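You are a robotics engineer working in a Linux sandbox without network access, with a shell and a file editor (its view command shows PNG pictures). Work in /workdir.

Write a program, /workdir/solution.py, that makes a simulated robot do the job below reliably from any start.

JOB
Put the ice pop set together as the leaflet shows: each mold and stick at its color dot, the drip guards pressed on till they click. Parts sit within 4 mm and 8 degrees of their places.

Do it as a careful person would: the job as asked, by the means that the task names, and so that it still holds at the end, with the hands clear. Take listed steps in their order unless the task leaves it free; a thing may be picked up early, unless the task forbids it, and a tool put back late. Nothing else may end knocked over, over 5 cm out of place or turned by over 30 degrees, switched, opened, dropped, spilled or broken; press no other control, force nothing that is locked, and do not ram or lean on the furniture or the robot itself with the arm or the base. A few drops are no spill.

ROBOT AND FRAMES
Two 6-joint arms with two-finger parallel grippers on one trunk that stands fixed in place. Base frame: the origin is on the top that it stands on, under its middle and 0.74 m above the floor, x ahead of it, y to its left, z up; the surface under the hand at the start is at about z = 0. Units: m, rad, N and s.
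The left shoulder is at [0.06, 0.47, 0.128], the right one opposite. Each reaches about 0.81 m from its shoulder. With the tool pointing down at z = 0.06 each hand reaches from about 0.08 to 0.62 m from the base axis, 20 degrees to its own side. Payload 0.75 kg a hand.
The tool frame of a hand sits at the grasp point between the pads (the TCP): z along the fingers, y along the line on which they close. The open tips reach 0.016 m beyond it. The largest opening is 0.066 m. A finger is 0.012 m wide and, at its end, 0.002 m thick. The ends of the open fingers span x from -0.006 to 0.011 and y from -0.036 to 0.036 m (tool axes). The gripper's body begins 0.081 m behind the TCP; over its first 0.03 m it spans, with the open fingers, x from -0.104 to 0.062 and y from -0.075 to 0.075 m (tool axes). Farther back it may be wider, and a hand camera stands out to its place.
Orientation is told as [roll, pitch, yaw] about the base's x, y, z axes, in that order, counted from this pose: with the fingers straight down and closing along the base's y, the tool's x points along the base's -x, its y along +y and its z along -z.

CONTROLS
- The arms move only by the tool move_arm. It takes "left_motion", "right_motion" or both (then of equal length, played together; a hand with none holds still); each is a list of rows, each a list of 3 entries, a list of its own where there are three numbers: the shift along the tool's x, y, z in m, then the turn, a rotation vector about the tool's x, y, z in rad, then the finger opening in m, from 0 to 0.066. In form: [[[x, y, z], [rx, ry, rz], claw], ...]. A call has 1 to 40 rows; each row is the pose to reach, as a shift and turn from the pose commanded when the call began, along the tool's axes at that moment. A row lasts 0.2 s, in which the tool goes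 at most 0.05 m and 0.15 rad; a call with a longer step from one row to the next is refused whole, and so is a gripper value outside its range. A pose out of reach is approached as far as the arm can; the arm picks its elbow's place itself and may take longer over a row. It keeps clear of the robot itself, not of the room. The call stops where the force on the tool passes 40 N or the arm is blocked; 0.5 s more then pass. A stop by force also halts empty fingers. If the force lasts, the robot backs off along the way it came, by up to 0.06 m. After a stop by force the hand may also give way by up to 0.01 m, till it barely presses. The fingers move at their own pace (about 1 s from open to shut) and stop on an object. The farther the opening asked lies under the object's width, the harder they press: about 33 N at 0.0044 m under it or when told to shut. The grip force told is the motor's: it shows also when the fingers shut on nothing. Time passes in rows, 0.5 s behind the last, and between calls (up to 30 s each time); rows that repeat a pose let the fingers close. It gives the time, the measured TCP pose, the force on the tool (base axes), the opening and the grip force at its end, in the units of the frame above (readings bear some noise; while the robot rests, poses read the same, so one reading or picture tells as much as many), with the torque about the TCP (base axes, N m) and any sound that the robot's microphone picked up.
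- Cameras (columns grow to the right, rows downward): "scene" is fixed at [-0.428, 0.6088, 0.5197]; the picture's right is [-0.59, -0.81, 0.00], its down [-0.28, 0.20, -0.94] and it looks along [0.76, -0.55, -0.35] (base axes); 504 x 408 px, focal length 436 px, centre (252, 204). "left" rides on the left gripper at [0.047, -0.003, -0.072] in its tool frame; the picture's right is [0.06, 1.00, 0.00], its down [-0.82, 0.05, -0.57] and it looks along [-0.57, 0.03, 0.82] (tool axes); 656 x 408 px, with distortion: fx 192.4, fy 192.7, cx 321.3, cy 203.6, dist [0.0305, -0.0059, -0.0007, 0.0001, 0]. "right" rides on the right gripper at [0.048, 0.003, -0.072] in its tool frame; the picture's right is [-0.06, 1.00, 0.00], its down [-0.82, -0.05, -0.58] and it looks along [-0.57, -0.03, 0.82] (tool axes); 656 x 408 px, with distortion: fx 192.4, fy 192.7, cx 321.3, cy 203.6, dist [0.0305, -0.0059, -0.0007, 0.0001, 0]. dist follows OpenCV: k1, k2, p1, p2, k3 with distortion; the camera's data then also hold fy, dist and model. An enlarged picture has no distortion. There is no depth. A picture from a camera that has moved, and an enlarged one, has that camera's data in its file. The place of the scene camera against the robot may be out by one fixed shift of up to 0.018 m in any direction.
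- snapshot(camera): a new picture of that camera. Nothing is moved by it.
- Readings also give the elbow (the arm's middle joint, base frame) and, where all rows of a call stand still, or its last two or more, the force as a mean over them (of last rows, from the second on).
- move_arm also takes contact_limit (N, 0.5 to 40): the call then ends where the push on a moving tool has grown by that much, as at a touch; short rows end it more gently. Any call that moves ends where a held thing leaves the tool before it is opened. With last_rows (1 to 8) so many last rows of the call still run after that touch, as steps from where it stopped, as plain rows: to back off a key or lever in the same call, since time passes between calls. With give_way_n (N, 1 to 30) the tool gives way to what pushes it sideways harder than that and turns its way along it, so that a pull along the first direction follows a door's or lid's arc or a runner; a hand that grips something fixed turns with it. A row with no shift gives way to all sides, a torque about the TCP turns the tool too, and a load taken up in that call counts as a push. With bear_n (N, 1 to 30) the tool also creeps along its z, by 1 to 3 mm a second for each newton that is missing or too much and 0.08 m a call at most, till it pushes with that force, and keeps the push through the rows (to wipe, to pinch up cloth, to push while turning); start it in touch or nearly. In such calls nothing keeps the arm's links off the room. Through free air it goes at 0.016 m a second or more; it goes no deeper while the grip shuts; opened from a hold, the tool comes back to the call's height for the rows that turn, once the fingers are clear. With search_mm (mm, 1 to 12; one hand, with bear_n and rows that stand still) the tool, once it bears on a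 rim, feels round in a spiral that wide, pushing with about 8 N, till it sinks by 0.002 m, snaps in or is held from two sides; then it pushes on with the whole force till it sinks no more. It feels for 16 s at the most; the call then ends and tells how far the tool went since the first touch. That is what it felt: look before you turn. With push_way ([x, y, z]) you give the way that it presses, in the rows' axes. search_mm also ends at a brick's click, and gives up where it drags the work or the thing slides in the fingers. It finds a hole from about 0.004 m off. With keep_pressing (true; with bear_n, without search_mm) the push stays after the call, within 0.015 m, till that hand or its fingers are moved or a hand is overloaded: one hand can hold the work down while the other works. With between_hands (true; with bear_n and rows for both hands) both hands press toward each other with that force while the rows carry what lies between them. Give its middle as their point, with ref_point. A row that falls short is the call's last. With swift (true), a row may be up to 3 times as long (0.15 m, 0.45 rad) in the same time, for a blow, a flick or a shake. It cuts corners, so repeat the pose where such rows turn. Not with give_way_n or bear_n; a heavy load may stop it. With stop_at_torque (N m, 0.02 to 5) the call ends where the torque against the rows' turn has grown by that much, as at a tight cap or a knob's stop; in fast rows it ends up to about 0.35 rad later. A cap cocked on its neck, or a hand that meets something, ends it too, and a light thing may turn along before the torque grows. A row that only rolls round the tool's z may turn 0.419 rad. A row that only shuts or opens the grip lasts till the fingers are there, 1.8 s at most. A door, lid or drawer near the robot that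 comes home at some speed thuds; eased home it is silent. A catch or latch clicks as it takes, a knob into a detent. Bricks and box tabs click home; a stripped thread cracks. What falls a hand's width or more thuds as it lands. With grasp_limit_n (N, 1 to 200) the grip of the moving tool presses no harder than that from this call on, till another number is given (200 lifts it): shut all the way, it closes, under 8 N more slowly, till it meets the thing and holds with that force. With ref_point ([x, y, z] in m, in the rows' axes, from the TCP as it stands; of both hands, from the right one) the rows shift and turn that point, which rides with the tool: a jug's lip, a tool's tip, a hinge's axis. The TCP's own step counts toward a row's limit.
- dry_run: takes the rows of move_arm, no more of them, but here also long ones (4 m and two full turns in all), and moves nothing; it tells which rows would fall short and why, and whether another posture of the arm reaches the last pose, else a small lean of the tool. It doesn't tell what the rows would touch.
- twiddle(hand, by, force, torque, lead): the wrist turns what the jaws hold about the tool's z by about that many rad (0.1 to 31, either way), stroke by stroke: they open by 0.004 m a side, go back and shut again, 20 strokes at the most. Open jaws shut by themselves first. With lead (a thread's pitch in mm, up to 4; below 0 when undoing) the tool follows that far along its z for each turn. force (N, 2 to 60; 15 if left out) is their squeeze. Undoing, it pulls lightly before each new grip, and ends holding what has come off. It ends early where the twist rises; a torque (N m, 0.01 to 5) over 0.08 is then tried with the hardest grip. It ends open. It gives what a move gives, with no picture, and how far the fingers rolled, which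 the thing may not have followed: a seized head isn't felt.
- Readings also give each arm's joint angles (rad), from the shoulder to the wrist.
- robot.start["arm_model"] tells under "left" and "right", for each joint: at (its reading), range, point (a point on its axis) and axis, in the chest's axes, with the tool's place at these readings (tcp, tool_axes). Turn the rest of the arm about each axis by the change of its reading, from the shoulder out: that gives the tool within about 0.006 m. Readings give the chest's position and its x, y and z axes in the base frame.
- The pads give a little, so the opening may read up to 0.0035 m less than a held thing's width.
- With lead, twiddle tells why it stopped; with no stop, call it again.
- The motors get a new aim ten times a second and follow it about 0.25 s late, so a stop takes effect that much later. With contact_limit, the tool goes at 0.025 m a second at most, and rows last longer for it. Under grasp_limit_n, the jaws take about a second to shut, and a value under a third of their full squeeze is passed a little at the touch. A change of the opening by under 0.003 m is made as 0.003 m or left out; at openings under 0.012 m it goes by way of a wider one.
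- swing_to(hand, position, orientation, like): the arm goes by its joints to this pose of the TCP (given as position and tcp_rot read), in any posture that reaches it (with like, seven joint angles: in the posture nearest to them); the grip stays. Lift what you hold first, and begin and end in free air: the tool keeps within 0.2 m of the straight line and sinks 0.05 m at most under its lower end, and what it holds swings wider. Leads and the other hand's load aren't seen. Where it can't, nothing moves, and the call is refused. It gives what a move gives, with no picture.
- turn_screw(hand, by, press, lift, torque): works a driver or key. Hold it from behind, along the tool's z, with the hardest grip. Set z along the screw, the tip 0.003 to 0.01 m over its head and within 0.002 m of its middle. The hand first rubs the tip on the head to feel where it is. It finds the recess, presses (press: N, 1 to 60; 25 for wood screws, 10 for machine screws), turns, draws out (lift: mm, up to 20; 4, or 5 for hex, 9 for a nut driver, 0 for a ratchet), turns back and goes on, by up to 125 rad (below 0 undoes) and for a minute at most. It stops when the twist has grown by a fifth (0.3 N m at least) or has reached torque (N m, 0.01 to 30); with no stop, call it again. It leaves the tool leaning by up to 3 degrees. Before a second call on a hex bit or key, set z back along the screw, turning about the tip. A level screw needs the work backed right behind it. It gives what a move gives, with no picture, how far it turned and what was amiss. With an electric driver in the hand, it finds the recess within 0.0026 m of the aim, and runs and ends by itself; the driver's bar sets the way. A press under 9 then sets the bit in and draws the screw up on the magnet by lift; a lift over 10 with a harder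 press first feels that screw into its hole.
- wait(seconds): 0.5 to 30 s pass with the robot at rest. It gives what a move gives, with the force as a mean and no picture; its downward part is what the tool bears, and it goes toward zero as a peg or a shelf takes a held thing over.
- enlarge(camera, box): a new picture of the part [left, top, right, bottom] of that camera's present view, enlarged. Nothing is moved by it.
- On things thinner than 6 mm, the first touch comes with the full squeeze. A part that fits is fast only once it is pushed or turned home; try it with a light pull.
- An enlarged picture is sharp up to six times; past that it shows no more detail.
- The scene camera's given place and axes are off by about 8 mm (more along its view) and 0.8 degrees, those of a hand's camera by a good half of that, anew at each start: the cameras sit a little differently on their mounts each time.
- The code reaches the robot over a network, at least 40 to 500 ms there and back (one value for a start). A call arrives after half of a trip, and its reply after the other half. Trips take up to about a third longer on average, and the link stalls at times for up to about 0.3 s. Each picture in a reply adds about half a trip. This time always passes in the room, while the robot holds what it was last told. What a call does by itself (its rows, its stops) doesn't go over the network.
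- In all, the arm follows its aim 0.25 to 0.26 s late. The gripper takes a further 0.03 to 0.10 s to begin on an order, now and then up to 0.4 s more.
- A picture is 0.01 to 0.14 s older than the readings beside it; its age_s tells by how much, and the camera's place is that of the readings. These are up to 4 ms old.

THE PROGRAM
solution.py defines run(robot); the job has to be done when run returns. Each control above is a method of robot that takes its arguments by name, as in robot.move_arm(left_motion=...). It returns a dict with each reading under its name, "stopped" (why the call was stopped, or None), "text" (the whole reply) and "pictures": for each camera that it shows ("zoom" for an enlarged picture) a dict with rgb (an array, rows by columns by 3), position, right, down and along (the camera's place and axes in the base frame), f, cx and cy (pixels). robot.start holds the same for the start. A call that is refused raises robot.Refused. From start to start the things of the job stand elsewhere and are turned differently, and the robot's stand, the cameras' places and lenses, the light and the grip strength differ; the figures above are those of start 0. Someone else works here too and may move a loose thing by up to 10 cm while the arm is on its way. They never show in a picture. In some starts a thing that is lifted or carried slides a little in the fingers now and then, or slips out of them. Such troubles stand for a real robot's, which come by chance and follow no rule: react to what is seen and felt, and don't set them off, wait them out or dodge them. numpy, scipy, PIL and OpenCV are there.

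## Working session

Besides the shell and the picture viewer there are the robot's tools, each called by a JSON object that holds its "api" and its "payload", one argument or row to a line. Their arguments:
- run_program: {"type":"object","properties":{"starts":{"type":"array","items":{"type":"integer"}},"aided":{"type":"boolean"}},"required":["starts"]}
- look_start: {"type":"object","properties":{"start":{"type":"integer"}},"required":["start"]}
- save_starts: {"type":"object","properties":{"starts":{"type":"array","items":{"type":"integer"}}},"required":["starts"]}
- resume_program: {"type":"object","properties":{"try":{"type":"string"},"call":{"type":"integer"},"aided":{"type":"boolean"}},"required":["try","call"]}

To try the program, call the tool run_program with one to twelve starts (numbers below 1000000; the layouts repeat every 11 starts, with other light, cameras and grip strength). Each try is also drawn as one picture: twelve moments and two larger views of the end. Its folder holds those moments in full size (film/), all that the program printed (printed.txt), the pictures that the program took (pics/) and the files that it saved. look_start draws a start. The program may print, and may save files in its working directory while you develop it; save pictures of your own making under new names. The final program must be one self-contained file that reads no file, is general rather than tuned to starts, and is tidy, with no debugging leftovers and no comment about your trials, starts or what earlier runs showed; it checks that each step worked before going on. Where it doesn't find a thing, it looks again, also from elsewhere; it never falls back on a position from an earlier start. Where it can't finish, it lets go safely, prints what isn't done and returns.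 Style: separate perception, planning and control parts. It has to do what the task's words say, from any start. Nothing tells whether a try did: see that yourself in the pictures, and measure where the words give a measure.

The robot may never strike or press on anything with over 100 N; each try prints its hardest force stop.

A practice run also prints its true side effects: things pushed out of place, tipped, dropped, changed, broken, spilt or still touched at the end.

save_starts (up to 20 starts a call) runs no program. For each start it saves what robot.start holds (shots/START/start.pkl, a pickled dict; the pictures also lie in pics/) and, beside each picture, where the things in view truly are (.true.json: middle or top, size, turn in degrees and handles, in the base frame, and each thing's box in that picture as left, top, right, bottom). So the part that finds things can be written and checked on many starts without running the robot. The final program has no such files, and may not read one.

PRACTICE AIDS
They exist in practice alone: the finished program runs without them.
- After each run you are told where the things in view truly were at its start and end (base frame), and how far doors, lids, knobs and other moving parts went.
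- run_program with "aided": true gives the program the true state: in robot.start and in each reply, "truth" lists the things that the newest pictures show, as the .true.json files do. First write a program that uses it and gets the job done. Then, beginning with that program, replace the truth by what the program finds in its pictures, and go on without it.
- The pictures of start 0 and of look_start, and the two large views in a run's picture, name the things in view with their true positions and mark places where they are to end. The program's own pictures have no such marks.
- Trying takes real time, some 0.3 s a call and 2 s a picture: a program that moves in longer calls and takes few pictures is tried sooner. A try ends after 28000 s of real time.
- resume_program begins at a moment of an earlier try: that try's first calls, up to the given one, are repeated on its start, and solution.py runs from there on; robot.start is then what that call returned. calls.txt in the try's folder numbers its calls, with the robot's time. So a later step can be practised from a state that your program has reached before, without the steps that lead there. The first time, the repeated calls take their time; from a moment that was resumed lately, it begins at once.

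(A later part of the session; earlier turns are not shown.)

```bash
cd /workdir; cat src/j_job.py
```

```text
# ---------------------------------------------------------------------------------------------------------------------
# The job
# ---------------------------------------------------------------------------------------------------------------------


class Scout:
    """Takes the cameras round to map the table, to calibrate the arms and to find the parts."""

    def __init__(self, arms):
        self.arms, self.scene, self.planner = arms, arms.scene, arms.planner
        self.views = []  # those since something last moved
        self.map_views, self.samples, self.mapping, self.focus, self.lost = [], {}, True, None, {}

    def look(self, arm, box=NEAR_BOX):
        view = arm.look(box)
        self.views.append(view)
        if self.mapping:
            self.map_views.append(view)
        if box == WIDE_BOX:
            self.samples[arm.side] = view
        return view

    def chart(self, finger_margin=1.5 * MM):
        """Draws the map anew, with the colours and the cameras' places as they are now known."""
        for arm in self.arms:
            arm.calibration.palette = Palette([view for view in self.map_views if view.calibration is arm.calibration])
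        for view in self.map_views:
            view.update(finger_margin)
        self.scene.ground = Ground(self.map_views, self.scene.first_seen)

    def choose_homes(self):
        for arm in self.arms:
            self.planner.homes[arm.side] = home_posture(Surroundings(arm.calibration, [], self.scene.ground, arm.record))

    def map_table(self):
        for arm in self.arms:
            self.look(arm, WIDE_BOX)
        self.chart(5 * MM)
        self.choose_homes()
        for _ in self.survey(list(self.views)):
            self.chart(5 * MM)

    def by_nearness(self, point):
        return sorted(self.arms, key=lambda arm: length(SHOULDER[arm.side] - point))

    def survey(self, views):
        """Adds wide views to these till they cover the table; yields after each."""
        for arm in self.arms if self.focus is None else self.by_nearness(self.focus):
            for _ in range(12):
                around = self.planner.surroundings(arm.side)
                if not self.arms.go_to_any(arm, survey_postures(around, arm.joints(), self.samples[arm.side], views, self.focus)):
                    break
                views.append(self.look(arm, WIDE_BOX))
                yield

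    def calibrate(self):
        """Calibrates both arms on views of the stand, and reads its dots."""
        stand, sightings = self.scene.stand, []
        self.scene.first_seen = [Part(STAND, WHITE, stand.pose)]
        self.chart(5 * MM)
        for arm in self.by_nearness(self.views[-1].camera[:3, 3]):
            postures = calibration_postures(self.planner.surroundings(arm.side), stand.pose, 7)
            while postures:
                postures.sort(key=lambda posture: -np.abs(posture - arm.joints()).max())
                if not self.arms.go_to_any(arm, postures.pop()[None]):
                    continue
                view = self.look(arm)
                view.update(5 * MM)
                fit = sight_stand(view, stand.pose)
                if fit.quality <= 0.65:
                    fit = seek_stand(view, CELLS[length(CELLS - stand.pose[:3, 3]) < 0.1])
                if fit.quality > 0.65:
                    sightings.append(Sighting(view, fit))
                    stand.pose = calibrate([each.calibration for each in self.arms], sightings)
            if sum(sighting.view.calibration is arm.calibration and sighting.misfit < 6 for sighting in sightings) < 4:
                self.lose(stand)
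                raise Trouble("the views of the stand do not agree")
        self.scene.first_seen = [Part(STAND, WHITE, stand.pose)]
        self.chart()
        self.choose_homes()
        self.scene.dots = read_dots(stand.pose, [sighting.view for sighting in sightings])

    def close_views(self, spot, count):
        """So many close views of a spot from different sides, recent ones as far as there are any."""
        views = []
        for view in self.views[::-1]:
            ray = view.camera[:3, 3] - spot
            shown = view.locate(spot + rounded_outline(0.035, 0.035, 0.035, 0, 2))[2].all() and length(ray) < 0.3
            if shown and all(unit(ray) @ unit(other.camera[:3, 3] - spot) < np.cos(22 * DEG) for other in views):
                views.append(view)
        for arm in self.by_nearness(spot):
            while len(views) < count:
                if not self.arms.go_to_any(arm, inspection_postures(self.planner.surroundings(arm.side), arm.joints(), spot, views)):
                    break
                views.append(self.look(arm))
        return views[:max(count, 3)]

    def examine(self, shape, colour, spot):
        """The pose of such a part at a spot, if close views show one."""
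        finder = fit = None
        for count, least in ((2, 1.6), (3, 1.54), (4, 1.47)):
            views = self.close_views(spot, count)
            if finder is None or views != finder.views:
                finder = Finder(shape, colour, views, self.scene.parts)
                spots = finder.spots(self.scene.supports(shape, spot, 0.08))
                if not spots:
                    break
                spot = spots[0]
                fit = finder.identify(self.scene.supports(shape), spot)
            if fit.score < 1.15 or fit.agreement < 0.35:
                break
            if fit.score > least and fit.quality > 0.6 and fit.support > 60 and not finder.clashes(fit.pose[None])[0]:
                return fit.pose
        return None

    def find_stand(self):
        """Looks for the stand in the views so far, then from close by, then in a new survey."""
        def seek(spot, views):
            outline = spot + rounded_outline(0.1, 0.1, 0.1, 0)
            views = sorted(views, key=lambda view: length(view.camera[:3, 3] - spot) - view.locate(outline)[2].mean())
            return max((seek_stand(view, self.scene.supports(STAND, spot, 0.1)) for view in views[:2]),
                       key=lambda fit: fit.quality, default=Fit(None))

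        if not self.views:
            list(self.survey([]))
        doubtful = []
        for spot in Finder(STAND, WHITE, self.views).spots(self.scene.supports(STAND))[:10]:
            fit = seek(spot, self.views)
            if fit.quality > 0.72 and fit.support > 150:
                return self.scene.add(Part(STAND, WHITE, fit.pose))
            doubtful.append((fit.quality * min(fit.support / 150, 1), spot))
        for _, spot in sorted(doubtful, key=lambda entry: -entry[0])[:4]:
            fit = seek(spot, self.close_views(spot, 2))
            if fit.quality > 0.66 and fit.support > 150:
                return self.scene.add(Part(STAND, WHITE, fit.pose))
        self.views = []
        raise Trouble("the stand is nowhere to be seen")

    def find(self, shape, colour, rounds=2):
        """Looks for a part where it was lost, in the recent views and then, round after round, all over the table."""
        if (shape, colour) in self.lost and self.take_in(shape, colour, self.lost.pop((shape, colour))):
            return True
        for round_ in range(rounds + 1):
            if round_:
                self.views = []
            tried = []
            for _ in self.survey([]) if round_ else [None] * bool(self.views):
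                for spot in Finder(shape, colour, self.views, self.scene.parts).spots(self.scene.supports(shape))[:3]:
                    if all(length(spot - other) > 0.02 for other in tried):
                        tried.append(spot)
                        if self.take_in(shape, colour, spot):
                            return True
        return False

    def take_in(self, shape, colour, spot):
        pose = self.examine(shape, colour, spot)
        if pose is not None:
            self.scene.add(Part(shape, colour, pose))
            self.scene.first_seen.append(Part(shape, colour, pose))
        return pose is not None

    def take_stock(self, shapes, rounds):
        """Finds the missing parts of these shapes."""
        missing = [(shape, colour) for shape in shapes for colour in self.scene.missing(shape)]
        if any([self.find(shape, colour, rounds) for shape, colour in missing]):
            self.scene.ground = Ground(self.map_views, self.scene.first_seen)

    def lose(self, part):
        """Forgets a part that is not where it was thought to be, and all views that may show it there."""
        self.scene.forget(part)
        self.views, self.focus = [], part.pose[:3, 3]
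        self.lost[part.shape, part.colour] = self.focus

    def track(self, part, view, held):
        """Refines a part's pose in a view; tells whether it is there."""
        fit = refit(part, view, [other for other in self.scene.others(part) if other.shape is not STAND] + list(held))
        there = fit.quality > max(0.55, 0.85 - 0.5 * fit.filled)
        if there:
            self.scene.move(part, fit.pose)
        return there

    def confirm(self, part, view, held=()):
        """Refines the pose of a part, and first of the stand if that bears it; if the part is not there, that is trouble."""
        suspect = part if part.slot is None or self.track(self.scene.stand, view, held) else self.scene.stand
        if not self.track(part, view, held):
            self.lose(suspect)
            raise Trouble(f"the {describe(suspect.shape, suspect.colour)} is not where it was")


class Worker:
    """Picks parts up, sets them down and presses guards home."""

    def __init__(self, arms, scout):
        self.arms, self.scout, self.scene, self.planner = arms, scout, arms.scene, arms.planner

    def pick(self, transfer):
        arm, part = self.arms.by_side[transfer.side], transfer.part
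        planned = part.pose
        self.arms.go(arm, arm.calibration.joints(planned @ transfer.grasp @ shift(z=-APPROACH)), opening_for(transfer.width))
        self.scout.confirm(part, arm.look())
        cost = self.planner.pick_costs(arm.side, part, part.pose[None], transfer.width, transfer.grasp[None], 0.0)
        if not sits(part.pose, planned, 5 * MM, 7 * DEG) or np.isinf(cost).all():
            return
        self.scout.views, self.scout.mapping = [], False
        try:
            self.reach_in(arm, part.pose @ transfer.grasp)
            if not 0.7 * transfer.width < arm.read("opening") < transfer.width + 0.003:
                raise Trouble(f"the fingers missed the {describe(part.shape, part.colour)}")
        except Trouble:
            self.let_go(arm, opening_for(transfer.width))
            self.scout.lose(part)
            raise
        self.scene.forget(part)
        self.arms.carried, transfer.grasp = transfer, centred(invert(part.pose) @ arm.tool(), transfer.grasp)
        arm.glide(shift(z=STEPS[part.shape].lift) @ arm.tool(), step=0.005)
        self.check_hold()

    def draw_out(self, mold, side, hook, draw):
        """Hooks a finger into the mouth of a lying mold and draws it sideways along the table."""
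        arm, planned = self.arms.by_side[side], mold.pose
        self.arms.go(arm, arm.calibration.joints(planned @ hook @ shift(z=-APPROACH)))
        self.scout.confirm(mold, arm.look())
        if not sits(mold.pose, planned, 5 * MM, 7 * DEG):
            return
        self.scout.mapping = False
        try:
            self.reach_in(arm, mold.pose @ hook)
            arm.glide(arm.tool() @ draw, step=0.004, free=False)
        finally:
            self.scout.lose(mold)
            self.let_go(arm, PRESS_OPENING)

    @staticmethod
    def reach_in(arm, tool):
        """Takes the tool along its fingers to a pose and shuts them."""
        for gap in (0.03, 0.008, 0.0):
            arm.glide(tool @ shift(z=-gap), free=gap > 0)
        arm.grip(0)

    def let_go(self, arm, opening):
        arm.grip(opening)
        arm.glide(arm.tool() @ shift(z=-APPROACH), onward=False)

    def check_hold(self):
        """Notices if the held part has slipped out."""
        transfer = self.arms.carried
        arm = self.arms.by_side[transfer.side]
        if arm.read("opening") < 0.7 * transfer.width:
            self.arms.carried, self.scout.views, self.scout.focus = None, [], arm.tool()[:3, 3]
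            raise Trouble(f"the {describe(transfer.part.shape, transfer.part.colour)} slipped out")

    def measure_hold(self, arm, lowered=False):
        """Finds how the part sits in the hand; returns the view."""
        self.check_hold()
        transfer, view = self.arms.carried, arm.look()
        part, tool = transfer.part, arm.calibration.tool(view.joints)
        part.pose = tool @ invert(transfer.grasp)
        fit = fit_in_hand(view, part, tool @ PAD, self.scene.parts if lowered else self.scene.others(self.scene.stand))
        if fit.quality < 0.5:
            raise Trouble(f"the {describe(part.shape, part.colour)} does not show well in the hand")
        part.pose, transfer.grasp = fit.pose, invert(fit.pose) @ tool
        return view

    def check_place(self, place, view, part):
        if place.base:
            return self.scout.confirm(place.base, view, [part])
        ring = place.pose[:3, 3] * (1, 1, 0) + np.vstack([rounded_outline(r, r, r, 0) for r in (0.02, 0.04)])
        if (labels_at(view, unexplained(view, [part]), ring) >= RED).sum() > 2:
            self.scene.ground.bare[length(CELLS - place.pose[:3, 3]) < 0.08] = 0
            self.arms.carried.rest = None
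            raise Trouble("the place on the table is taken")

    def unload(self):
        """Brings the held part to its place; if that keeps failing, to a rest on the table."""
        transfer = self.arms.carried
        transfer.attempts += 1
        place = self.planner.place_for(transfer, seat_allowed=transfer.attempts <= 4)
        if place is None or transfer.attempts > 7:
            self.give_up_part()
        else:
            self.put(place)

    def line_up(self, arm, place, planned):
        """Brings the held part just over a place; tells whether that went with the hand about as planned."""
        transfer = self.arms.carried
        part, foot = transfer.part, shift(z=-transfer.part.shape.half[Z])
        for attempt in itertools.count():
            tool, miss = place.pose @ transfer.grasp, (invert(place.pose) @ part.pose @ foot)[:2, 3]
            if not sits(tool, planned, 8 * MM, 6 * DEG):
                return False
            if attempt and (place.base is None or length(miss / STEPS[part.shape].leeway) < 1):
                return True
            if attempt == 3:
                raise Trouble(f"the {describe(part.shape, part.colour)} is not in line")
            arm.line_up(shift(z=place.depth) @ tool, (invert(transfer.grasp) @ foot)[:3, 3])
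            view = self.measure_hold(arm)
            if place.base:
                self.scout.confirm(place.base, view, [part])

    def put(self, place):
        transfer = self.arms.carried
        arm, part, planned = self.arms.by_side[transfer.side], transfer.part, place.pose @ transfer.grasp
        self.arms.go(arm, arm.calibration.joints(lookout(part.shape, place.depth, planned)))
        self.check_place(place, self.measure_hold(arm), part)
        self.scout.views = []
        try:
            if not self.line_up(arm, place, planned):
                return
            arm.lower(place.pose @ transfer.grasp, place.depth)
            self.measure_hold(arm, lowered=True)
            if not sits(part.pose, place.pose, 3 * MM, 5 * DEG):
                raise Trouble(f"the {describe(part.shape, part.colour)} does not sit right")
            self.arms.carried = None
        finally:
            rise = planned[Z, 3] + place.depth + HOVER - arm.tool()[Z, 3]
            if self.arms.carried and rise > 0:
                arm.glide(shift(z=rise) @ arm.tool(), step=0.005)
        part.pose = shift(z=-place.drop) @ part.pose
        self.scene.add(part)
        self.scene.clicked -= {transfer.slot} if part.shape is GUARD and place.base else set()
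        self.let_go(arm, opening_for(transfer.width))
        self.scout.confirm(part, arm.look())

    def press(self, slot, handy):
        guard = self.scene.seated(GUARD, slot)
        plan = self.planner.press(guard, handy)
        if plan is None:
            raise Trouble("no hand can press the guard")
        arm, touch = self.arms.by_side[plan[0]], plan[1]
        self.arms.go(arm, arm.calibration.joints(shift(z=APPROACH) @ guard.pose @ touch), PRESS_OPENING)
        self.scout.confirm(guard, arm.look())
        try:
            for gap in (0.014, 0.004, -0.0005):
                arm.glide(shift(z=gap) @ guard.pose @ touch, free=gap > 0)
            if not arm.press(PRESS_FORCE):
                raise Trouble("the guard did not click")
            self.scene.clicked.add(slot)
        finally:
            arm.glide(shift(z=APPROACH) @ guard.pose @ touch, onward=False)

    def give_up_part(self):
        """Lowers what is held onto the nearest bare place and lets go of it."""
        transfer = self.arms.carried
        arm = self.arms.by_side[transfer.side]
        tool, load = arm.tool(), Part(transfer.part.shape, WHITE, invert(transfer.grasp)).spheres()
        height = lowest_point(tool, np.vstack([load, hand_spheres(transfer.width)]))
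        for spot in self.scene.free_spots(tool[:3, 3], 8):
            low = shift(*(spot[:2] - tool[:2, 3]), -height) @ tool
            if joint_room(arm.calibration.joints(shift(z=np.array([0, 0.05])) @ low)).min() > 0.05:
                self.arms.go(arm, arm.calibration.joints(shift(z=0.05) @ low))
                arm.glide(low, free=False)
                self.arms.carried, self.scout.views, self.scout.focus = None, [], spot
                self.scout.lost[transfer.part.shape, transfer.part.colour] = spot
                return self.let_go(arm, opening_for(transfer.width))
        raise Trouble("there is no place to set the part down")


PRESS_FORCE = 35.0


def describe(shape, colour):
    return f"{COLOUR_NAMES[colour]} {shape.name}" if colour in COLOUR_NAMES else shape.name


class Job:
    """Goes through the leaflet's steps, always on from what is known to be done."""
    MOST_MOVES, MOST_TROUBLES = 120, 25

    def __init__(self, robot):
        self.arms = Arms(robot)
        self.scene, self.planner = self.arms.scene, self.arms.planner
        self.scout = Scout(self.arms)
        self.worker = Worker(self.arms, self.scout)
        self.mapped, self.checked, self.handy, self.presses, self.draws = False, False, SIDES[0], [0] * 4, 0

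    def unfinished(self, shape):
        return [slot for slot in range(4) if not self.scene.seated(shape, slot)]

    def advance(self):
        """Does the next thing; tells whether there is any point in going on."""
        scene = self.scene
        if not self.mapped:
            self.scout.map_table()
            self.mapped = True
        if scene.stand is None:
            self.scout.find_stand()
        if not scene.dots:
            self.scout.calibrate()
        if self.scout.mapping:
            self.scout.take_stock((MOLD, STICK, GUARD), rounds=0)
        if self.arms.carried:
            self.worker.unload()
            return True
        for slot in range(4):
            if scene.seated(GUARD, slot) and slot not in scene.clicked and self.presses[slot] < 3:
                self.presses[slot] += 1
                self.worker.press(slot, self.handy)
                return True
        for shape in STEPS:
            if self.unfinished(shape):
                self.checked = False
                self.scout.take_stock([shape], rounds=2)
                if shape is MOLD and self.free_a_mold():
                    return True
                transfer = self.planner.next_transfer(shape)
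                if transfer is not None:
                    self.handy = transfer.side
                    self.worker.pick(transfer)
                return transfer is not None or not self.unfinished(shape)
        self.checked, checked = True, self.checked
        if not checked:
            self.check_set()
        return not checked

    def free_a_mold(self):
        """Draws out a mold that lies where it cannot be gripped; tells whether there was one."""
        for part in self.scene.parts:
            plan = part.shape is MOLD and self.draws < 4 and self.planner.draw_out(part)
            if plan:
                self.draws += 1
                self.worker.draw_out(part, *plan)
                return True
        return False

    def check_set(self):
        """Looks the finished set over."""
        view = self.scout.close_views(self.scene.stand.pose[:3, 3] + (0, 0, 0.09), 1)[0]
        for part in [self.scene.stand] + [part for part in self.scene.parts if part.shape is STICK]:
            if view.locate(place_points(part.pose, part.shape.corners))[2].mean() > 0.9:
                self.scout.confirm(part, view)

    def assemble(self):
        for _ in range(self.MOST_MOVES):
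            try:
                if self.arms.carried:
                    self.arms.by_side[self.arms.carried.side].grip(0)
                    self.worker.check_hold()
                if self.planner.troubles >= self.MOST_TROUBLES or not self.advance():
                    break
            except Trouble as trouble:
                print(f"Trouble: {trouble}.")
                self.planner.troubles += 1

    def withdraw(self):
        """Sets down what is still held and takes both hands clear."""
        steps = [self.worker.give_up_part] if self.arms.carried else []
        for step in steps + [lambda arm=arm: self.arms.park(arm) for arm in self.arms if self.planner.homes]:
            try:
                step()
            except Trouble as trouble:
                print(f"Trouble: {trouble}.")

    def shortfalls(self):
        if self.scene.stand is None or not self.scene.dots:
            return ["the stand was not found"]
        names = [COLOUR_NAMES[colour] for colour in self.scene.dots]
        return ([f"no {shape.name} sits at the {names[slot]} dot" for shape in STEPS for slot in self.unfinished(shape)]
                + [f"no click was heard at the {names[slot]} dot" for slot in range(4) if slot not in self.scene.clicked])


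def run(robot):
    job = Job(robot)
    job.assemble()
    job.withdraw()
    shortfalls = job.shortfalls()
    print(f"Not done: {'; '.join(shortfalls)}." if shortfalls else "The ice pop set is put together.")
```

```bash
cd /workdir; cat src/f_planning.py
```

```text
# ---------------------------------------------------------------------------------------------------------------------
# Planning
# ---------------------------------------------------------------------------------------------------------------------

AMPLE = 0.03  # a gap that counts as plenty
TIGHTNESS = MM * np.array([-3, 0, 0.5, 5, 15]), (7, 3, 1.2, 0.2, 0)  # gaps and their costs; below zero they eat into margins
OVER_PARTS = 0.145  # a height that clears whatever part stands on the table
APPROACH = 0.045  # the straight stretch before a grip and after a release
HOVER = 0.014  # the height over its entry from which a part goes straight down
PAD = shift(0.003, 0, 0.008)  # the middle of the pads in the tool's frame
TIPS = shift(0.0035, 0, 0.016)
PRESS_OPENING = 0.01
DRAW = 0.03  # how far a wedged mold is drawn along the table
OPEN_HAND = hand_spheres(WIDEST)
HAND_HULL = OPEN_HAND[(OPEN_HAND[:, Z] < -0.075) | (np.abs(OPEN_HAND[:, Y]) > 0.034), :3]


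def lowest_point(tools, spheres):
    return (tools[..., Z, :3] @ spheres[:, :3].T - spheres[:, 3]).min(-1) + tools[..., Z, 3]


@dataclass
class Record:
    """The postures that one arm has failed to take."""
    barred: list = field(default_factory=list)  # it was stopped short of them
    unreached: list = field(default_factory=list)  # no way led to them


class Surroundings:
    """What one arm has to keep clear of. Its hand, with what that holds, is given as spheres in the tool's frame."""

    def __init__(self, calibration, blocks, ground, record):
        self.calibration, self.ground = calibration, ground
        self.barred, self.unreached = np.reshape(record.barred, (-1, 6)), np.reshape(record.unreached, (-1, 6))
        self.blocks = FIXED_BLOCKS + list(blocks)

    def block_gaps(self, points, radii, blocks=None):
        """For each row of spheres the least gap to the table or a block, up to what counts as ample."""
        radii = np.broadcast_to(radii, points.shape[:-1]).ravel()
        flat = points.reshape(-1, 3)
        gaps = np.minimum(flat[:, Z] - radii, AMPLE) if blocks is None else np.full(len(flat), AMPLE)
        lowest = np.argsort(flat[:, Z])
        x, y, z = flat[lowest].T.copy()
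        for block in blocks or self.blocks:
            centre, extent = block.pose[:3, 3], np.abs(block.pose[:3, :3]) @ block.half + radii.max(initial=0) + AMPLE
            below = slice(np.searchsorted(z, centre[Z] + extent[Z]))
            near = lowest[below][(np.abs(x[below] - centre[X]) < extent[X]) & (np.abs(y[below] - centre[Y]) < extent[Y])]
            gaps[near] = np.minimum(gaps[near], block.distance(flat[near]) - radii[near])
        return gaps.reshape(points.shape[:-1]).min(-1)

    def clearance(self, joints, spheres):
        """The least gap of arm and hand in each of these postures."""
        gaps = [np.zeros(0)]
        for first in range(0, joints.size // 6, 500):
            batch = joints.reshape(-1, 6)[first:first + 500]
            _, upper, fore, _, _, _, tool = self.calibration.links(batch)
            arm = np.concatenate([place_points(upper, np.linspace((0, 0, 0.2), (0, 0, 0.3), 3)),
                                  place_points(fore, np.linspace((0, 0, 0), (FOREARM, 0, 0), 8))], 1)
            hand = place_points(tool, spheres[:, :3])
            body = place_points(invert(fore) @ tool, BODY_POINTS[BODY_POINTS[:, Z] > -0.14])
            body[..., X] -= np.clip(body[..., X], 0, FOREARM)
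            gaps.append(np.min([self.block_gaps(hand, spheres[:, 3]), self.block_gaps(arm, 0.045),
                                self.block_gaps(place_points(tool_pose(self.calibration.side, batch), HAND_HULL), 0.0, KEEP_OUT),
                                (self.ground.gaps(hand) - spheres[:, 3]).min(-1), 2 * (length(body).min(-1) - 0.035)], 0))
        from_barred = length(joints[..., None, :] - self.barred).min(-1, initial=np.inf)
        return np.minimum(np.concatenate(gaps).reshape(joints.shape[:-1]), 0.1 * (from_barred - 0.15))

    def postures(self, tools, gap):
        """The joint angles for those of the tool poses that the open hand can take, high over the parts."""
        joints = self.calibration.joints(tools[lowest_point(tools, OPEN_HAND) > OVER_PARTS])
        joints = joints[joint_room(joints) > 0.1]
        return joints[self.clearance(joints, OPEN_HAND) > gap]

    def drawbacks(self, way, spheres, costs):
        """Adds to the costs how awkward it is to visit these tool poses in turn; infinite where it cannot be done."""
        tools = np.stack(np.broadcast_arrays(*way), -3)
        lean = np.arccos(np.clip(-tools[..., 0, Z, Z], -1, 1))
        costs = np.where(lean < 70 * DEG, costs + 0.6 * lean, np.inf)
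        able = np.isfinite(costs)
        joints = self.calibration.joints(tools[able])
        room = joint_room(joints).min(-1)
        fine = (room > 0.05) & (np.ptp(joints, axis=1).max(-1) < 1.2) & (lowest_point(tools[able][:, 0], spheres) > 0)
        gaps = np.full(len(joints), -AMPLE)
        gaps[fine] = self.clearance(joints[fine], spheres).min(-1)
        snags = (np.abs(joints[:, :1, :3] - self.unreached[:, :3]).max(-1, initial=0) < 0.4).sum(1)
        costs[able] += snags + np.interp(gaps, *TIGHTNESS, left=np.inf) + 3 * np.maximum(0.3 - room, 0)
        return costs

    def route(self, start, goal, spheres):
        """Joint angles that lead from one posture to another and keep clear, by way of a third if need be; else None."""
        path = self.arch(start, goal, spheres, 80)
        if path is None:
            stops = high_postures(self)
            for stop in stops[np.argsort(length(stops - start) + length(stops - goal))][:60:4]:
                legs = [self.arch(start, stop, spheres, 12), self.arch(stop, goal, spheres, 12)]
                if legs[0] is not None and legs[1] is not None:
                    return np.vstack(legs)
        return path

    def arch(self, start, goal, spheres, attempts):
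        """An arch of joint angles between two postures that keeps clear, and over the parts if it can; else None."""
        ends = np.array([start, goal])
        tools = self.calibration.tool(ends)
        motion = jacobian(self.calibration.side, ends) * np.array([1, 1, 1, 0.15, 0.15, 0.15])[:, None]
        spread = np.swapaxes(motion, 1, 2) @ np.linalg.inv(motion @ np.swapaxes(motion, 1, 2) + 0.002 * np.eye(6))
        share = np.linspace(0, 1, 14 + int(np.abs(goal - start).max() / 0.06))[:, None]
        end_gaps, end_heights = self.clearance(ends, spheres) - 2 * MM, lowest_point(tools, spheres) - 0.01
        wanted = np.minimum((end_gaps + 0.05 * np.hstack([share, 1 - share])).min(1), 0.02)
        random, options = np.random.default_rng(0), []
        for attempt in range(attempts):
            rise = np.zeros((2, 6))
            rise[:, Z] = 0.04 * attempt if attempt < 8 else random.uniform(0, 0.35, 2)
            if attempt >= 8:
                rise[:, :2] = random.normal(0, 0.0014 * attempt, (2, 2))
            inner = np.clip(ends + (spread @ rise[..., None])[..., 0], JOINT_LOW + 0.03, JOINT_HIGH - 0.03)
            path = ((1 - share) ** 3 * start + 3 * share * (1 - share) ** 2 * inner[0]
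                    + 3 * share ** 2 * (1 - share) * inner[1] + share ** 3 * goal)
            along, gaps = self.calibration.tool(path), self.clearance(path, spheres)
            heights = np.minimum((end_heights + 0.7 * length(along[:, None, :2, 3] - tools[:, :2, 3])).min(1), OVER_PARTS)
            if gaps.min() > min(0, *end_gaps) and joint_room(path).min() > min(0, *joint_room(ends) - 0.05):
                options.append((max(0, *wanted - gaps) + 0.2 * max(0, *heights - lowest_point(along, spheres)), path))
            if options and min(flaw for flaw, _ in options) <= 2e-4 * max(attempt - 7, 0):
                break
        return min(options, key=lambda option: option[0])[1] if options else None


def arm_blocks(calibration, joints):
    """An arm at rest as obstacles for the other one."""
    shoulder, upper, fore, _, wrist, _, tool = calibration.links(joints)
    bend = (upper @ shift(0, 0, UPPER_ARM[Z] + 0.03))[:3, 3]
    return [Block.rod(shoulder[:3, 3], bend, 0.06), Block.rod(fore[:3, 3], wrist[:3, 3], 0.06),
            Block(tool @ shift(-0.028, 0, -0.115), (0.11, 0.1, 0.14))]


def high_postures(around):
    """Postures with the hand pointing down from over everything, spread over the arm's half of the table."""
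    outward = np.sign(SHOULDER[around.calibration.side][Y])
    x, y, roll = combinations(np.arange(-0.2, 0.55, 0.075), outward * np.arange(0, 0.7, 0.075), np.arange(8) * 45 * DEG)
    return around.postures(shift(x, y, TALLEST + 0.045) @ turn(Z, roll) @ POINTING_DOWN, 0.02)


def home_posture(around):
    """Where an arm waits out of the way of the other."""
    postures = high_postures(around)
    aside = length(around.calibration.tool(postures)[:, :2, 3] - SHOULDER[around.calibration.side][:2] - (0.2, 0))
    return postures[np.argmin(aside + 0.02 * np.abs(postures[:, 5]))]


def survey_postures(around, present, sample, views, focus):
    """The postures whose views add much to the views so far, the best first; a sample view tells what they show."""
    cells = CELLS[::5, ::5][around.ground.inward[::5, ::5] > -0.08]
    reaches = {side: length(cells[:, :2] - SHOULDER[side][:2]) for side in SIDES}
    reach = reaches[around.calibration.side]
    cells = cells[(reach > 0.11) & (reach < 0.65) & (reach <= np.min(list(reaches.values()), 0))]
    times = sum((cells_shown(view, cells) for view in views), np.zeros(len(cells)))
    worth = np.maximum(1 - 0.65 * times, 0) * (5 * CELL) ** 2
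    if focus is not None:
        worth *= 1 + 10 * np.exp(-(length(cells[:, :2] - focus[:2]) / 0.15) ** 2)
    postures = high_postures(around)
    gains = cells_shown(sample, place_points(sample.camera @ invert(around.calibration.camera(postures)), cells)) @ worth
    order = np.argsort(-gains / (3 + np.abs(postures - present).max(1)))
    return postures[order[gains[order] > 0.008]]


def viewing_postures(around, target, distances):
    """Postures all round that have a point in that part of the hand camera's picture which the fingers leave free."""
    distance, lean, heading, roll = combinations(distances, np.array([0, 20, 38, 52]) * DEG, np.arange(8) * 45 * DEG,
                                                 np.arange(12) * 30 * DEG)
    tools = (shift(*target) @ turn(Z, heading) @ turn(Y, lean) @ turn(Z, roll - heading) @ POINTING_DOWN
             @ shift(-0.03, 0, -distance))
    return around.postures(tools[(lean > 0) | (heading == 0)], 0.02)


def calibration_postures(around, stand, count):
    """The postures whose views of the stand together tell the most about the arm's errors."""
    postures = viewing_postures(around, stand[:3, 3], (0.17, 0.23, 0.29))
    slopes = around.calibration.sensitivity(postures, stand) / Sighting.NOISE[:, None]
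    gains, chosen = np.swapaxes(slopes, 1, 2) @ slopes, []
    information = np.diag(np.r_[Calibration.SPREAD, 0.01, 0.01, 0.05] ** -2.0)
    for _ in range(min(count, len(postures))):
        best = np.argmax(np.linalg.slogdet(information + gains)[1])
        information, gains[best] = information + gains[best], 0
        chosen.append(postures[best])
    return chosen


def inspection_postures(around, present, spot, views):
    """Postures with a close and free view of a spot from another side than these views, the best first."""
    postures = viewing_postures(around, spot, max(OVER_PARTS + 0.02 - spot[Z], 0.1) + np.array([0, 0.035, 0.07]))
    if not len(postures):
        return postures
    rays = around.calibration.camera(postures)[:, :3, 3] - spot
    blocked = around.block_gaps(spot + rays[:, None] * np.linspace(0.2, 1, 12)[:, None], 0.0) < 0.01
    alike = sum(unit(rays) @ unit(view.camera[:3, 3] - spot) > np.cos(30 * DEG) for view in views)
    return postures[np.argsort(0.3 * np.abs(postures - present).max(1) + 6 * length(rays) + 2 * blocked + 3 * alike)]


def grasps_of(shape):
    """For each of the two ways across a part: its width, tool poses in its frame, and their costs."""
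    step, sets = STEPS[shape], []
    height, aside, setback, lean, flip = combinations(step.grips, step.asides, step.setbacks, np.array(step.leans) * DEG, (0, np.pi))
    blocks, (least, most, drawback) = Part(shape, WHITE, np.eye(4)).blocks(), step.good_leans
    lean_costs = drawback * ((lean < least * DEG) | (lean > most * DEG))
    for across, heading, cost in ((X, np.pi / 2, 0.0), (Y, 0.0, step.wide_cost)):
        poses = (turn(Z, heading + flip) @ shift(aside * shape.half[1 - across], 0, height) @ turn(Y, -lean)
                 @ POINTING_DOWN @ invert(PAD) @ shift(z=-setback))
        body = place_points(poses, BODY_POINTS).reshape(-1, 3)
        tips = place_points(poses @ TIPS, np.outer((-0.005, 0, 0.005), (1, 0, 0))).reshape(-1, 3)
        body_gap, tip_gap = [np.min([block.distance(points) for block in blocks], 0).reshape(len(poses), -1).min(1)
                             for points in (body, tips)]
        free = (body_gap > 0.012) & ((tip_gap < -0.0028) | (setback < 0.004))
        costs = cost + np.abs(aside) + 50 * setback + 20 * (step.grips[0] - height) + lean_costs
        sets.append((2 * shape.half[across], poses[free], costs[free]))
    return sets


GRASPS = {shape: grasps_of(shape) for shape in STEPS}


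def hooks():
    """Poses of the open tool in a mold's frame with one fingertip in its mouth, and the ways in which they draw it."""
    lean, heading, sign = combinations(np.array([0, -30, 30, -38, 38, -45, 45]) * DEG, (np.pi / 2, -np.pi / 2), (-1, 1))
    beside = shift(0.0025 * np.sign(lean), sign * (WIDEST / 2 + 0.003), MOLD.half[Z])
    poses = turn(Z, heading) @ beside @ turn(Y, lean) @ POINTING_DOWN @ shift(z=0.008) @ invert(TIPS)
    return poses, shift(y=sign * DRAW)


def centred(grasp, planned):
    """A grasp as the closing fingers leave it: what it differs from the planned one stays only along the pads."""
    return planned @ PAD @ from_twist(to_twist(invert(planned @ PAD) @ grasp @ PAD) * (1, 0, 1, 0, 1, 0)) @ invert(PAD)


def opening_for(width):
    return min(width + 0.012, WIDEST)


def lookout(shape, depth, tool):
    """The tool's pose from which the camera shows both the held part and where it is to go."""
    aside, above = STEPS[shape].lookout
    return shift(z=depth + above) @ tool @ shift(-aside)


@dataclass
class Place:
    """Where a part can be let go: on a base at a slot or, without a base, on the table."""
    offset: np.ndarray
    base: Part = None
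    depth: float = 0.0
    drop: float = 0.0

    @property
    def pose(self):
        return self.offset if self.base is None else self.base.pose @ self.offset


@dataclass
class Transfer:
    """A part's way toward a slot in one hand: straight there, or to a rest on the table."""
    part: Part
    slot: int
    side: str
    width: float
    grasp: np.ndarray
    rest: Place
    cost: float
    attempts: int = 0


class Planner:
    """Chooses arms, grips and places."""
    EASY, FAIR = 3.0, 7.0  # the costs up to which no detour, and no further detour, is sought
    DETOUR = 1.0
    DEAD_END = 20.0  # the cost of a rest from which no single transfer leads on

    def __init__(self, scene, calibrations, records):
        self.scene, self.calibrations, self.records, self.homes = scene, calibrations, records, {}
        self.random, self.troubles = np.random.default_rng(0), 0

    def surroundings(self, side, *without, other_joints=None):
        other = SIDES[1 - SIDES.index(side)]
        other_arm = arm_blocks(self.calibrations[other], self.homes[other] if other_joints is None else other_joints)
        return Surroundings(self.calibrations[side], self.scene.blocks(*without) + other_arm, self.scene.ground, self.records[side])

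    def whim(self, costs):
        """Varies the costs after troubles, so that the same thing is not tried over and over."""
        return costs + self.random.uniform(0, 0.3 * min(self.troubles, 4), np.shape(costs))

    def seats(self, shape, slot):
        step, base = STEPS[shape], self.scene.seated(STEPS[shape].base, slot)
        return [Place(seat_on_base(shape, slot) @ shift(z=drop) @ turn(Z, flip), base, step.depth - drop, drop)
                for drop in step.drops for flip in (0, np.pi) if base]

    def rests(self, shape, near, way):
        axis, angle = way
        return [Place(shift(*spot) @ turn(Z, heading * DEG) @ shape.resting(turn(axis, angle * DEG)))
                for spot in self.scene.free_spots(near, 8) for heading in range(0, 360, 30)]

    def pick_costs(self, side, part, poses, width, grasps, costs):
        """The costs of gripping a part in each of the poses (rows) with each of the grasps (columns)."""
        tools = poses[:, None] @ grasps
        way = [tools, tools @ shift(z=-APPROACH), shift(z=STEPS[part.shape].lift) @ tools]
        return self.surroundings(side, part).drawbacks(way, hand_spheres(opening_for(width)), costs)

    def put_costs(self, side, part, places, width, grasps, costs):
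        """The costs of setting a part down in each of the places (rows) with each of the grasps (columns)."""
        tools = np.array([place.pose for place in places])[:, None] @ grasps
        depths, drops = np.array([[(place.depth, place.drop)] for place in places]).transpose(2, 0, 1)
        way = [tools, tools @ shift(z=-APPROACH), shift(z=depths + HOVER) @ tools, lookout(part.shape, depths, tools)]
        return self.surroundings(side, part).drawbacks(way, hand_spheres(opening_for(width)), costs + 40 * drops)

    def legs(self, part, slot):
        """For each arm and way across the part: the grasps with their costs where it lies and at its seat."""
        for side, (width, grasps, costs) in itertools.product(SIDES, GRASPS[part.shape]):
            yield (side, width, grasps, self.pick_costs(side, part, part.pose[None], width, grasps, self.whim(costs))[0],
                   self.put_costs(side, part, self.seats(part.shape, slot), width, grasps, costs).min(0))

    def direct(self, part, slot):
        options = []
        for side, width, grasps, pick, put in self.legs(part, slot):
            best = np.argmin(pick + put)
            options.append(Transfer(part, slot, side, width, grasps[best], None, pick[best] + put[best]))
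        return min(options, key=lambda option: option.cost)

    def detour(self, part, slot):
        """The first half of the best way by a rest on the table."""
        legs, options = list(self.legs(part, slot)), []
        for way in STEPS[part.shape].rests:
            rests = self.rests(part.shape, (part.pose[:3, 3] + self.scene.seat(part.shape, slot)[:3, 3]) / 2, way)
            if not rests or any(option.cost < self.FAIR for option in options):
                break
            poses = np.array([rest.pose for rest in rests])
            onward = self.DEAD_END - poses[:, Z, Z]
            for side, width, grasps, _, put in legs:
                best = np.argsort(put)[:16]
                onward = np.minimum(onward, self.pick_costs(side, part, poses, width, grasps[best], put[best]).min(1))
            for side, width, grasps, pick, _ in legs:
                best = np.argsort(pick)[:40]
                costs = self.put_costs(side, part, rests, width, grasps[best], pick[best] + self.DETOUR + onward[:, None])
                row, column = np.unravel_index(np.argmin(costs), costs.shape)
                options.append(Transfer(part, slot, side, width, grasps[best[column]], rests[row], costs[row, column]))
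        return options

    def next_transfer(self, shape):
        """The most awkward of the easy transfers, as it would only get harder; failing that the best of all, or None."""
        tasks = [[(part, slot) for part in self.scene.parts
                  if part.shape is shape and part.colour == self.scene.colour(shape, slot) and not part.fixed]
                 for slot in self.scene.open_seats(shape)]
        options = [min((self.direct(*task) for task in choices), key=lambda option: option.cost)
                   for choices in tasks if choices]
        if any(option.cost < self.EASY for option in options):
            return max((option for option in options if option.cost < self.EASY), key=lambda option: option.cost)
        for task in itertools.chain(*tasks):
            options += self.detour(*task)
            if min(option.cost for option in options) < self.FAIR:
                break
        return min((option for option in options if np.isfinite(option.cost)), key=lambda option: option.cost, default=None)

    def place_for(self, transfer, seat_allowed):
        """The best place for a held part, as it sits in the hand: its seat, the planned rest or any other; or None."""
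        part = transfer.part
        choices = [self.seats(part.shape, transfer.slot)] if seat_allowed and transfer.rest is None else []
        choices += [[transfer.rest]] if transfer.rest else []
        choices = itertools.chain(choices, (self.rests(part.shape, self.scene.stand.pose[:3, 3], way)
                                            for way in STEPS[part.shape].rests))
        for places in filter(None, choices):
            costs = self.put_costs(transfer.side, part, places, transfer.width, transfer.grasp[None], 0.0)[:, 0]
            if np.isfinite(costs.min()):
                return places[np.argmin(costs)]
        return None

    def draw_out(self, mold):
        """For a mold that cannot be gripped where it lies: an arm, a hook and the way to draw it out; else None."""
        if mold.pose[Z, 3] > 0.03 or any(np.isfinite(self.pick_costs(side, mold, mold.pose[None], *grasps)).any()
                                         for side in SIDES for grasps in GRASPS[MOLD]):
            return None
        poses, draws = hooks()
        tools = mold.pose @ poses
        drawn = place_points(tools @ draws @ draws @ invert(tools) @ mold.pose, MOLD.filling)
        options = []
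        for side in SIDES:
            around = self.surroundings(side, mold)
            free = (around.block_gaps(drawn, 0.0, around.blocks) > -0.003) & (np.abs(tools[:, Z, Y]) < 0.2)
            costs = around.drawbacks([tools, tools @ shift(z=-APPROACH)], OPEN_HAND, self.whim(np.where(free, 0, np.inf)))
            costs = around.drawbacks([tools @ draws, tools @ draws @ shift(z=-APPROACH)], hand_spheres(PRESS_OPENING), costs)
            options.append((costs.min(), side, poses[np.argmin(costs)], draws[np.argmin(costs)]))
        cost, *plan = min(options, key=lambda option: option[0])
        return plan if np.isfinite(cost) else None

    def press(self, guard, handy):
        """An arm and a pose of its tool in the guard's frame with the fingertips on the guard's floor, or None."""
        heading, lean = combinations(np.arange(4) * np.pi / 2, np.array([0, -12, 12, -24, 24]) * DEG)
        poses = (shift(z=TRAY_FLOOR + 0.0065 * np.abs(np.sin(lean))) @ turn(Z, heading) @ turn(Y, lean)
                 @ POINTING_DOWN @ invert(TIPS))
        way = [guard.pose @ poses, shift(z=APPROACH) @ guard.pose @ poses]
        costs = np.array([self.surroundings(side, guard).drawbacks(way, hand_spheres(PRESS_OPENING),
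                                                                   self.whim(np.abs(lean) + 0.4 * (side != handy)))
                          for side in SIDES])
        side, best = np.unravel_index(np.argmin(costs), costs.shape)
        return (SIDES[side], poses[best]) if np.isfinite(costs.min()) else None
```

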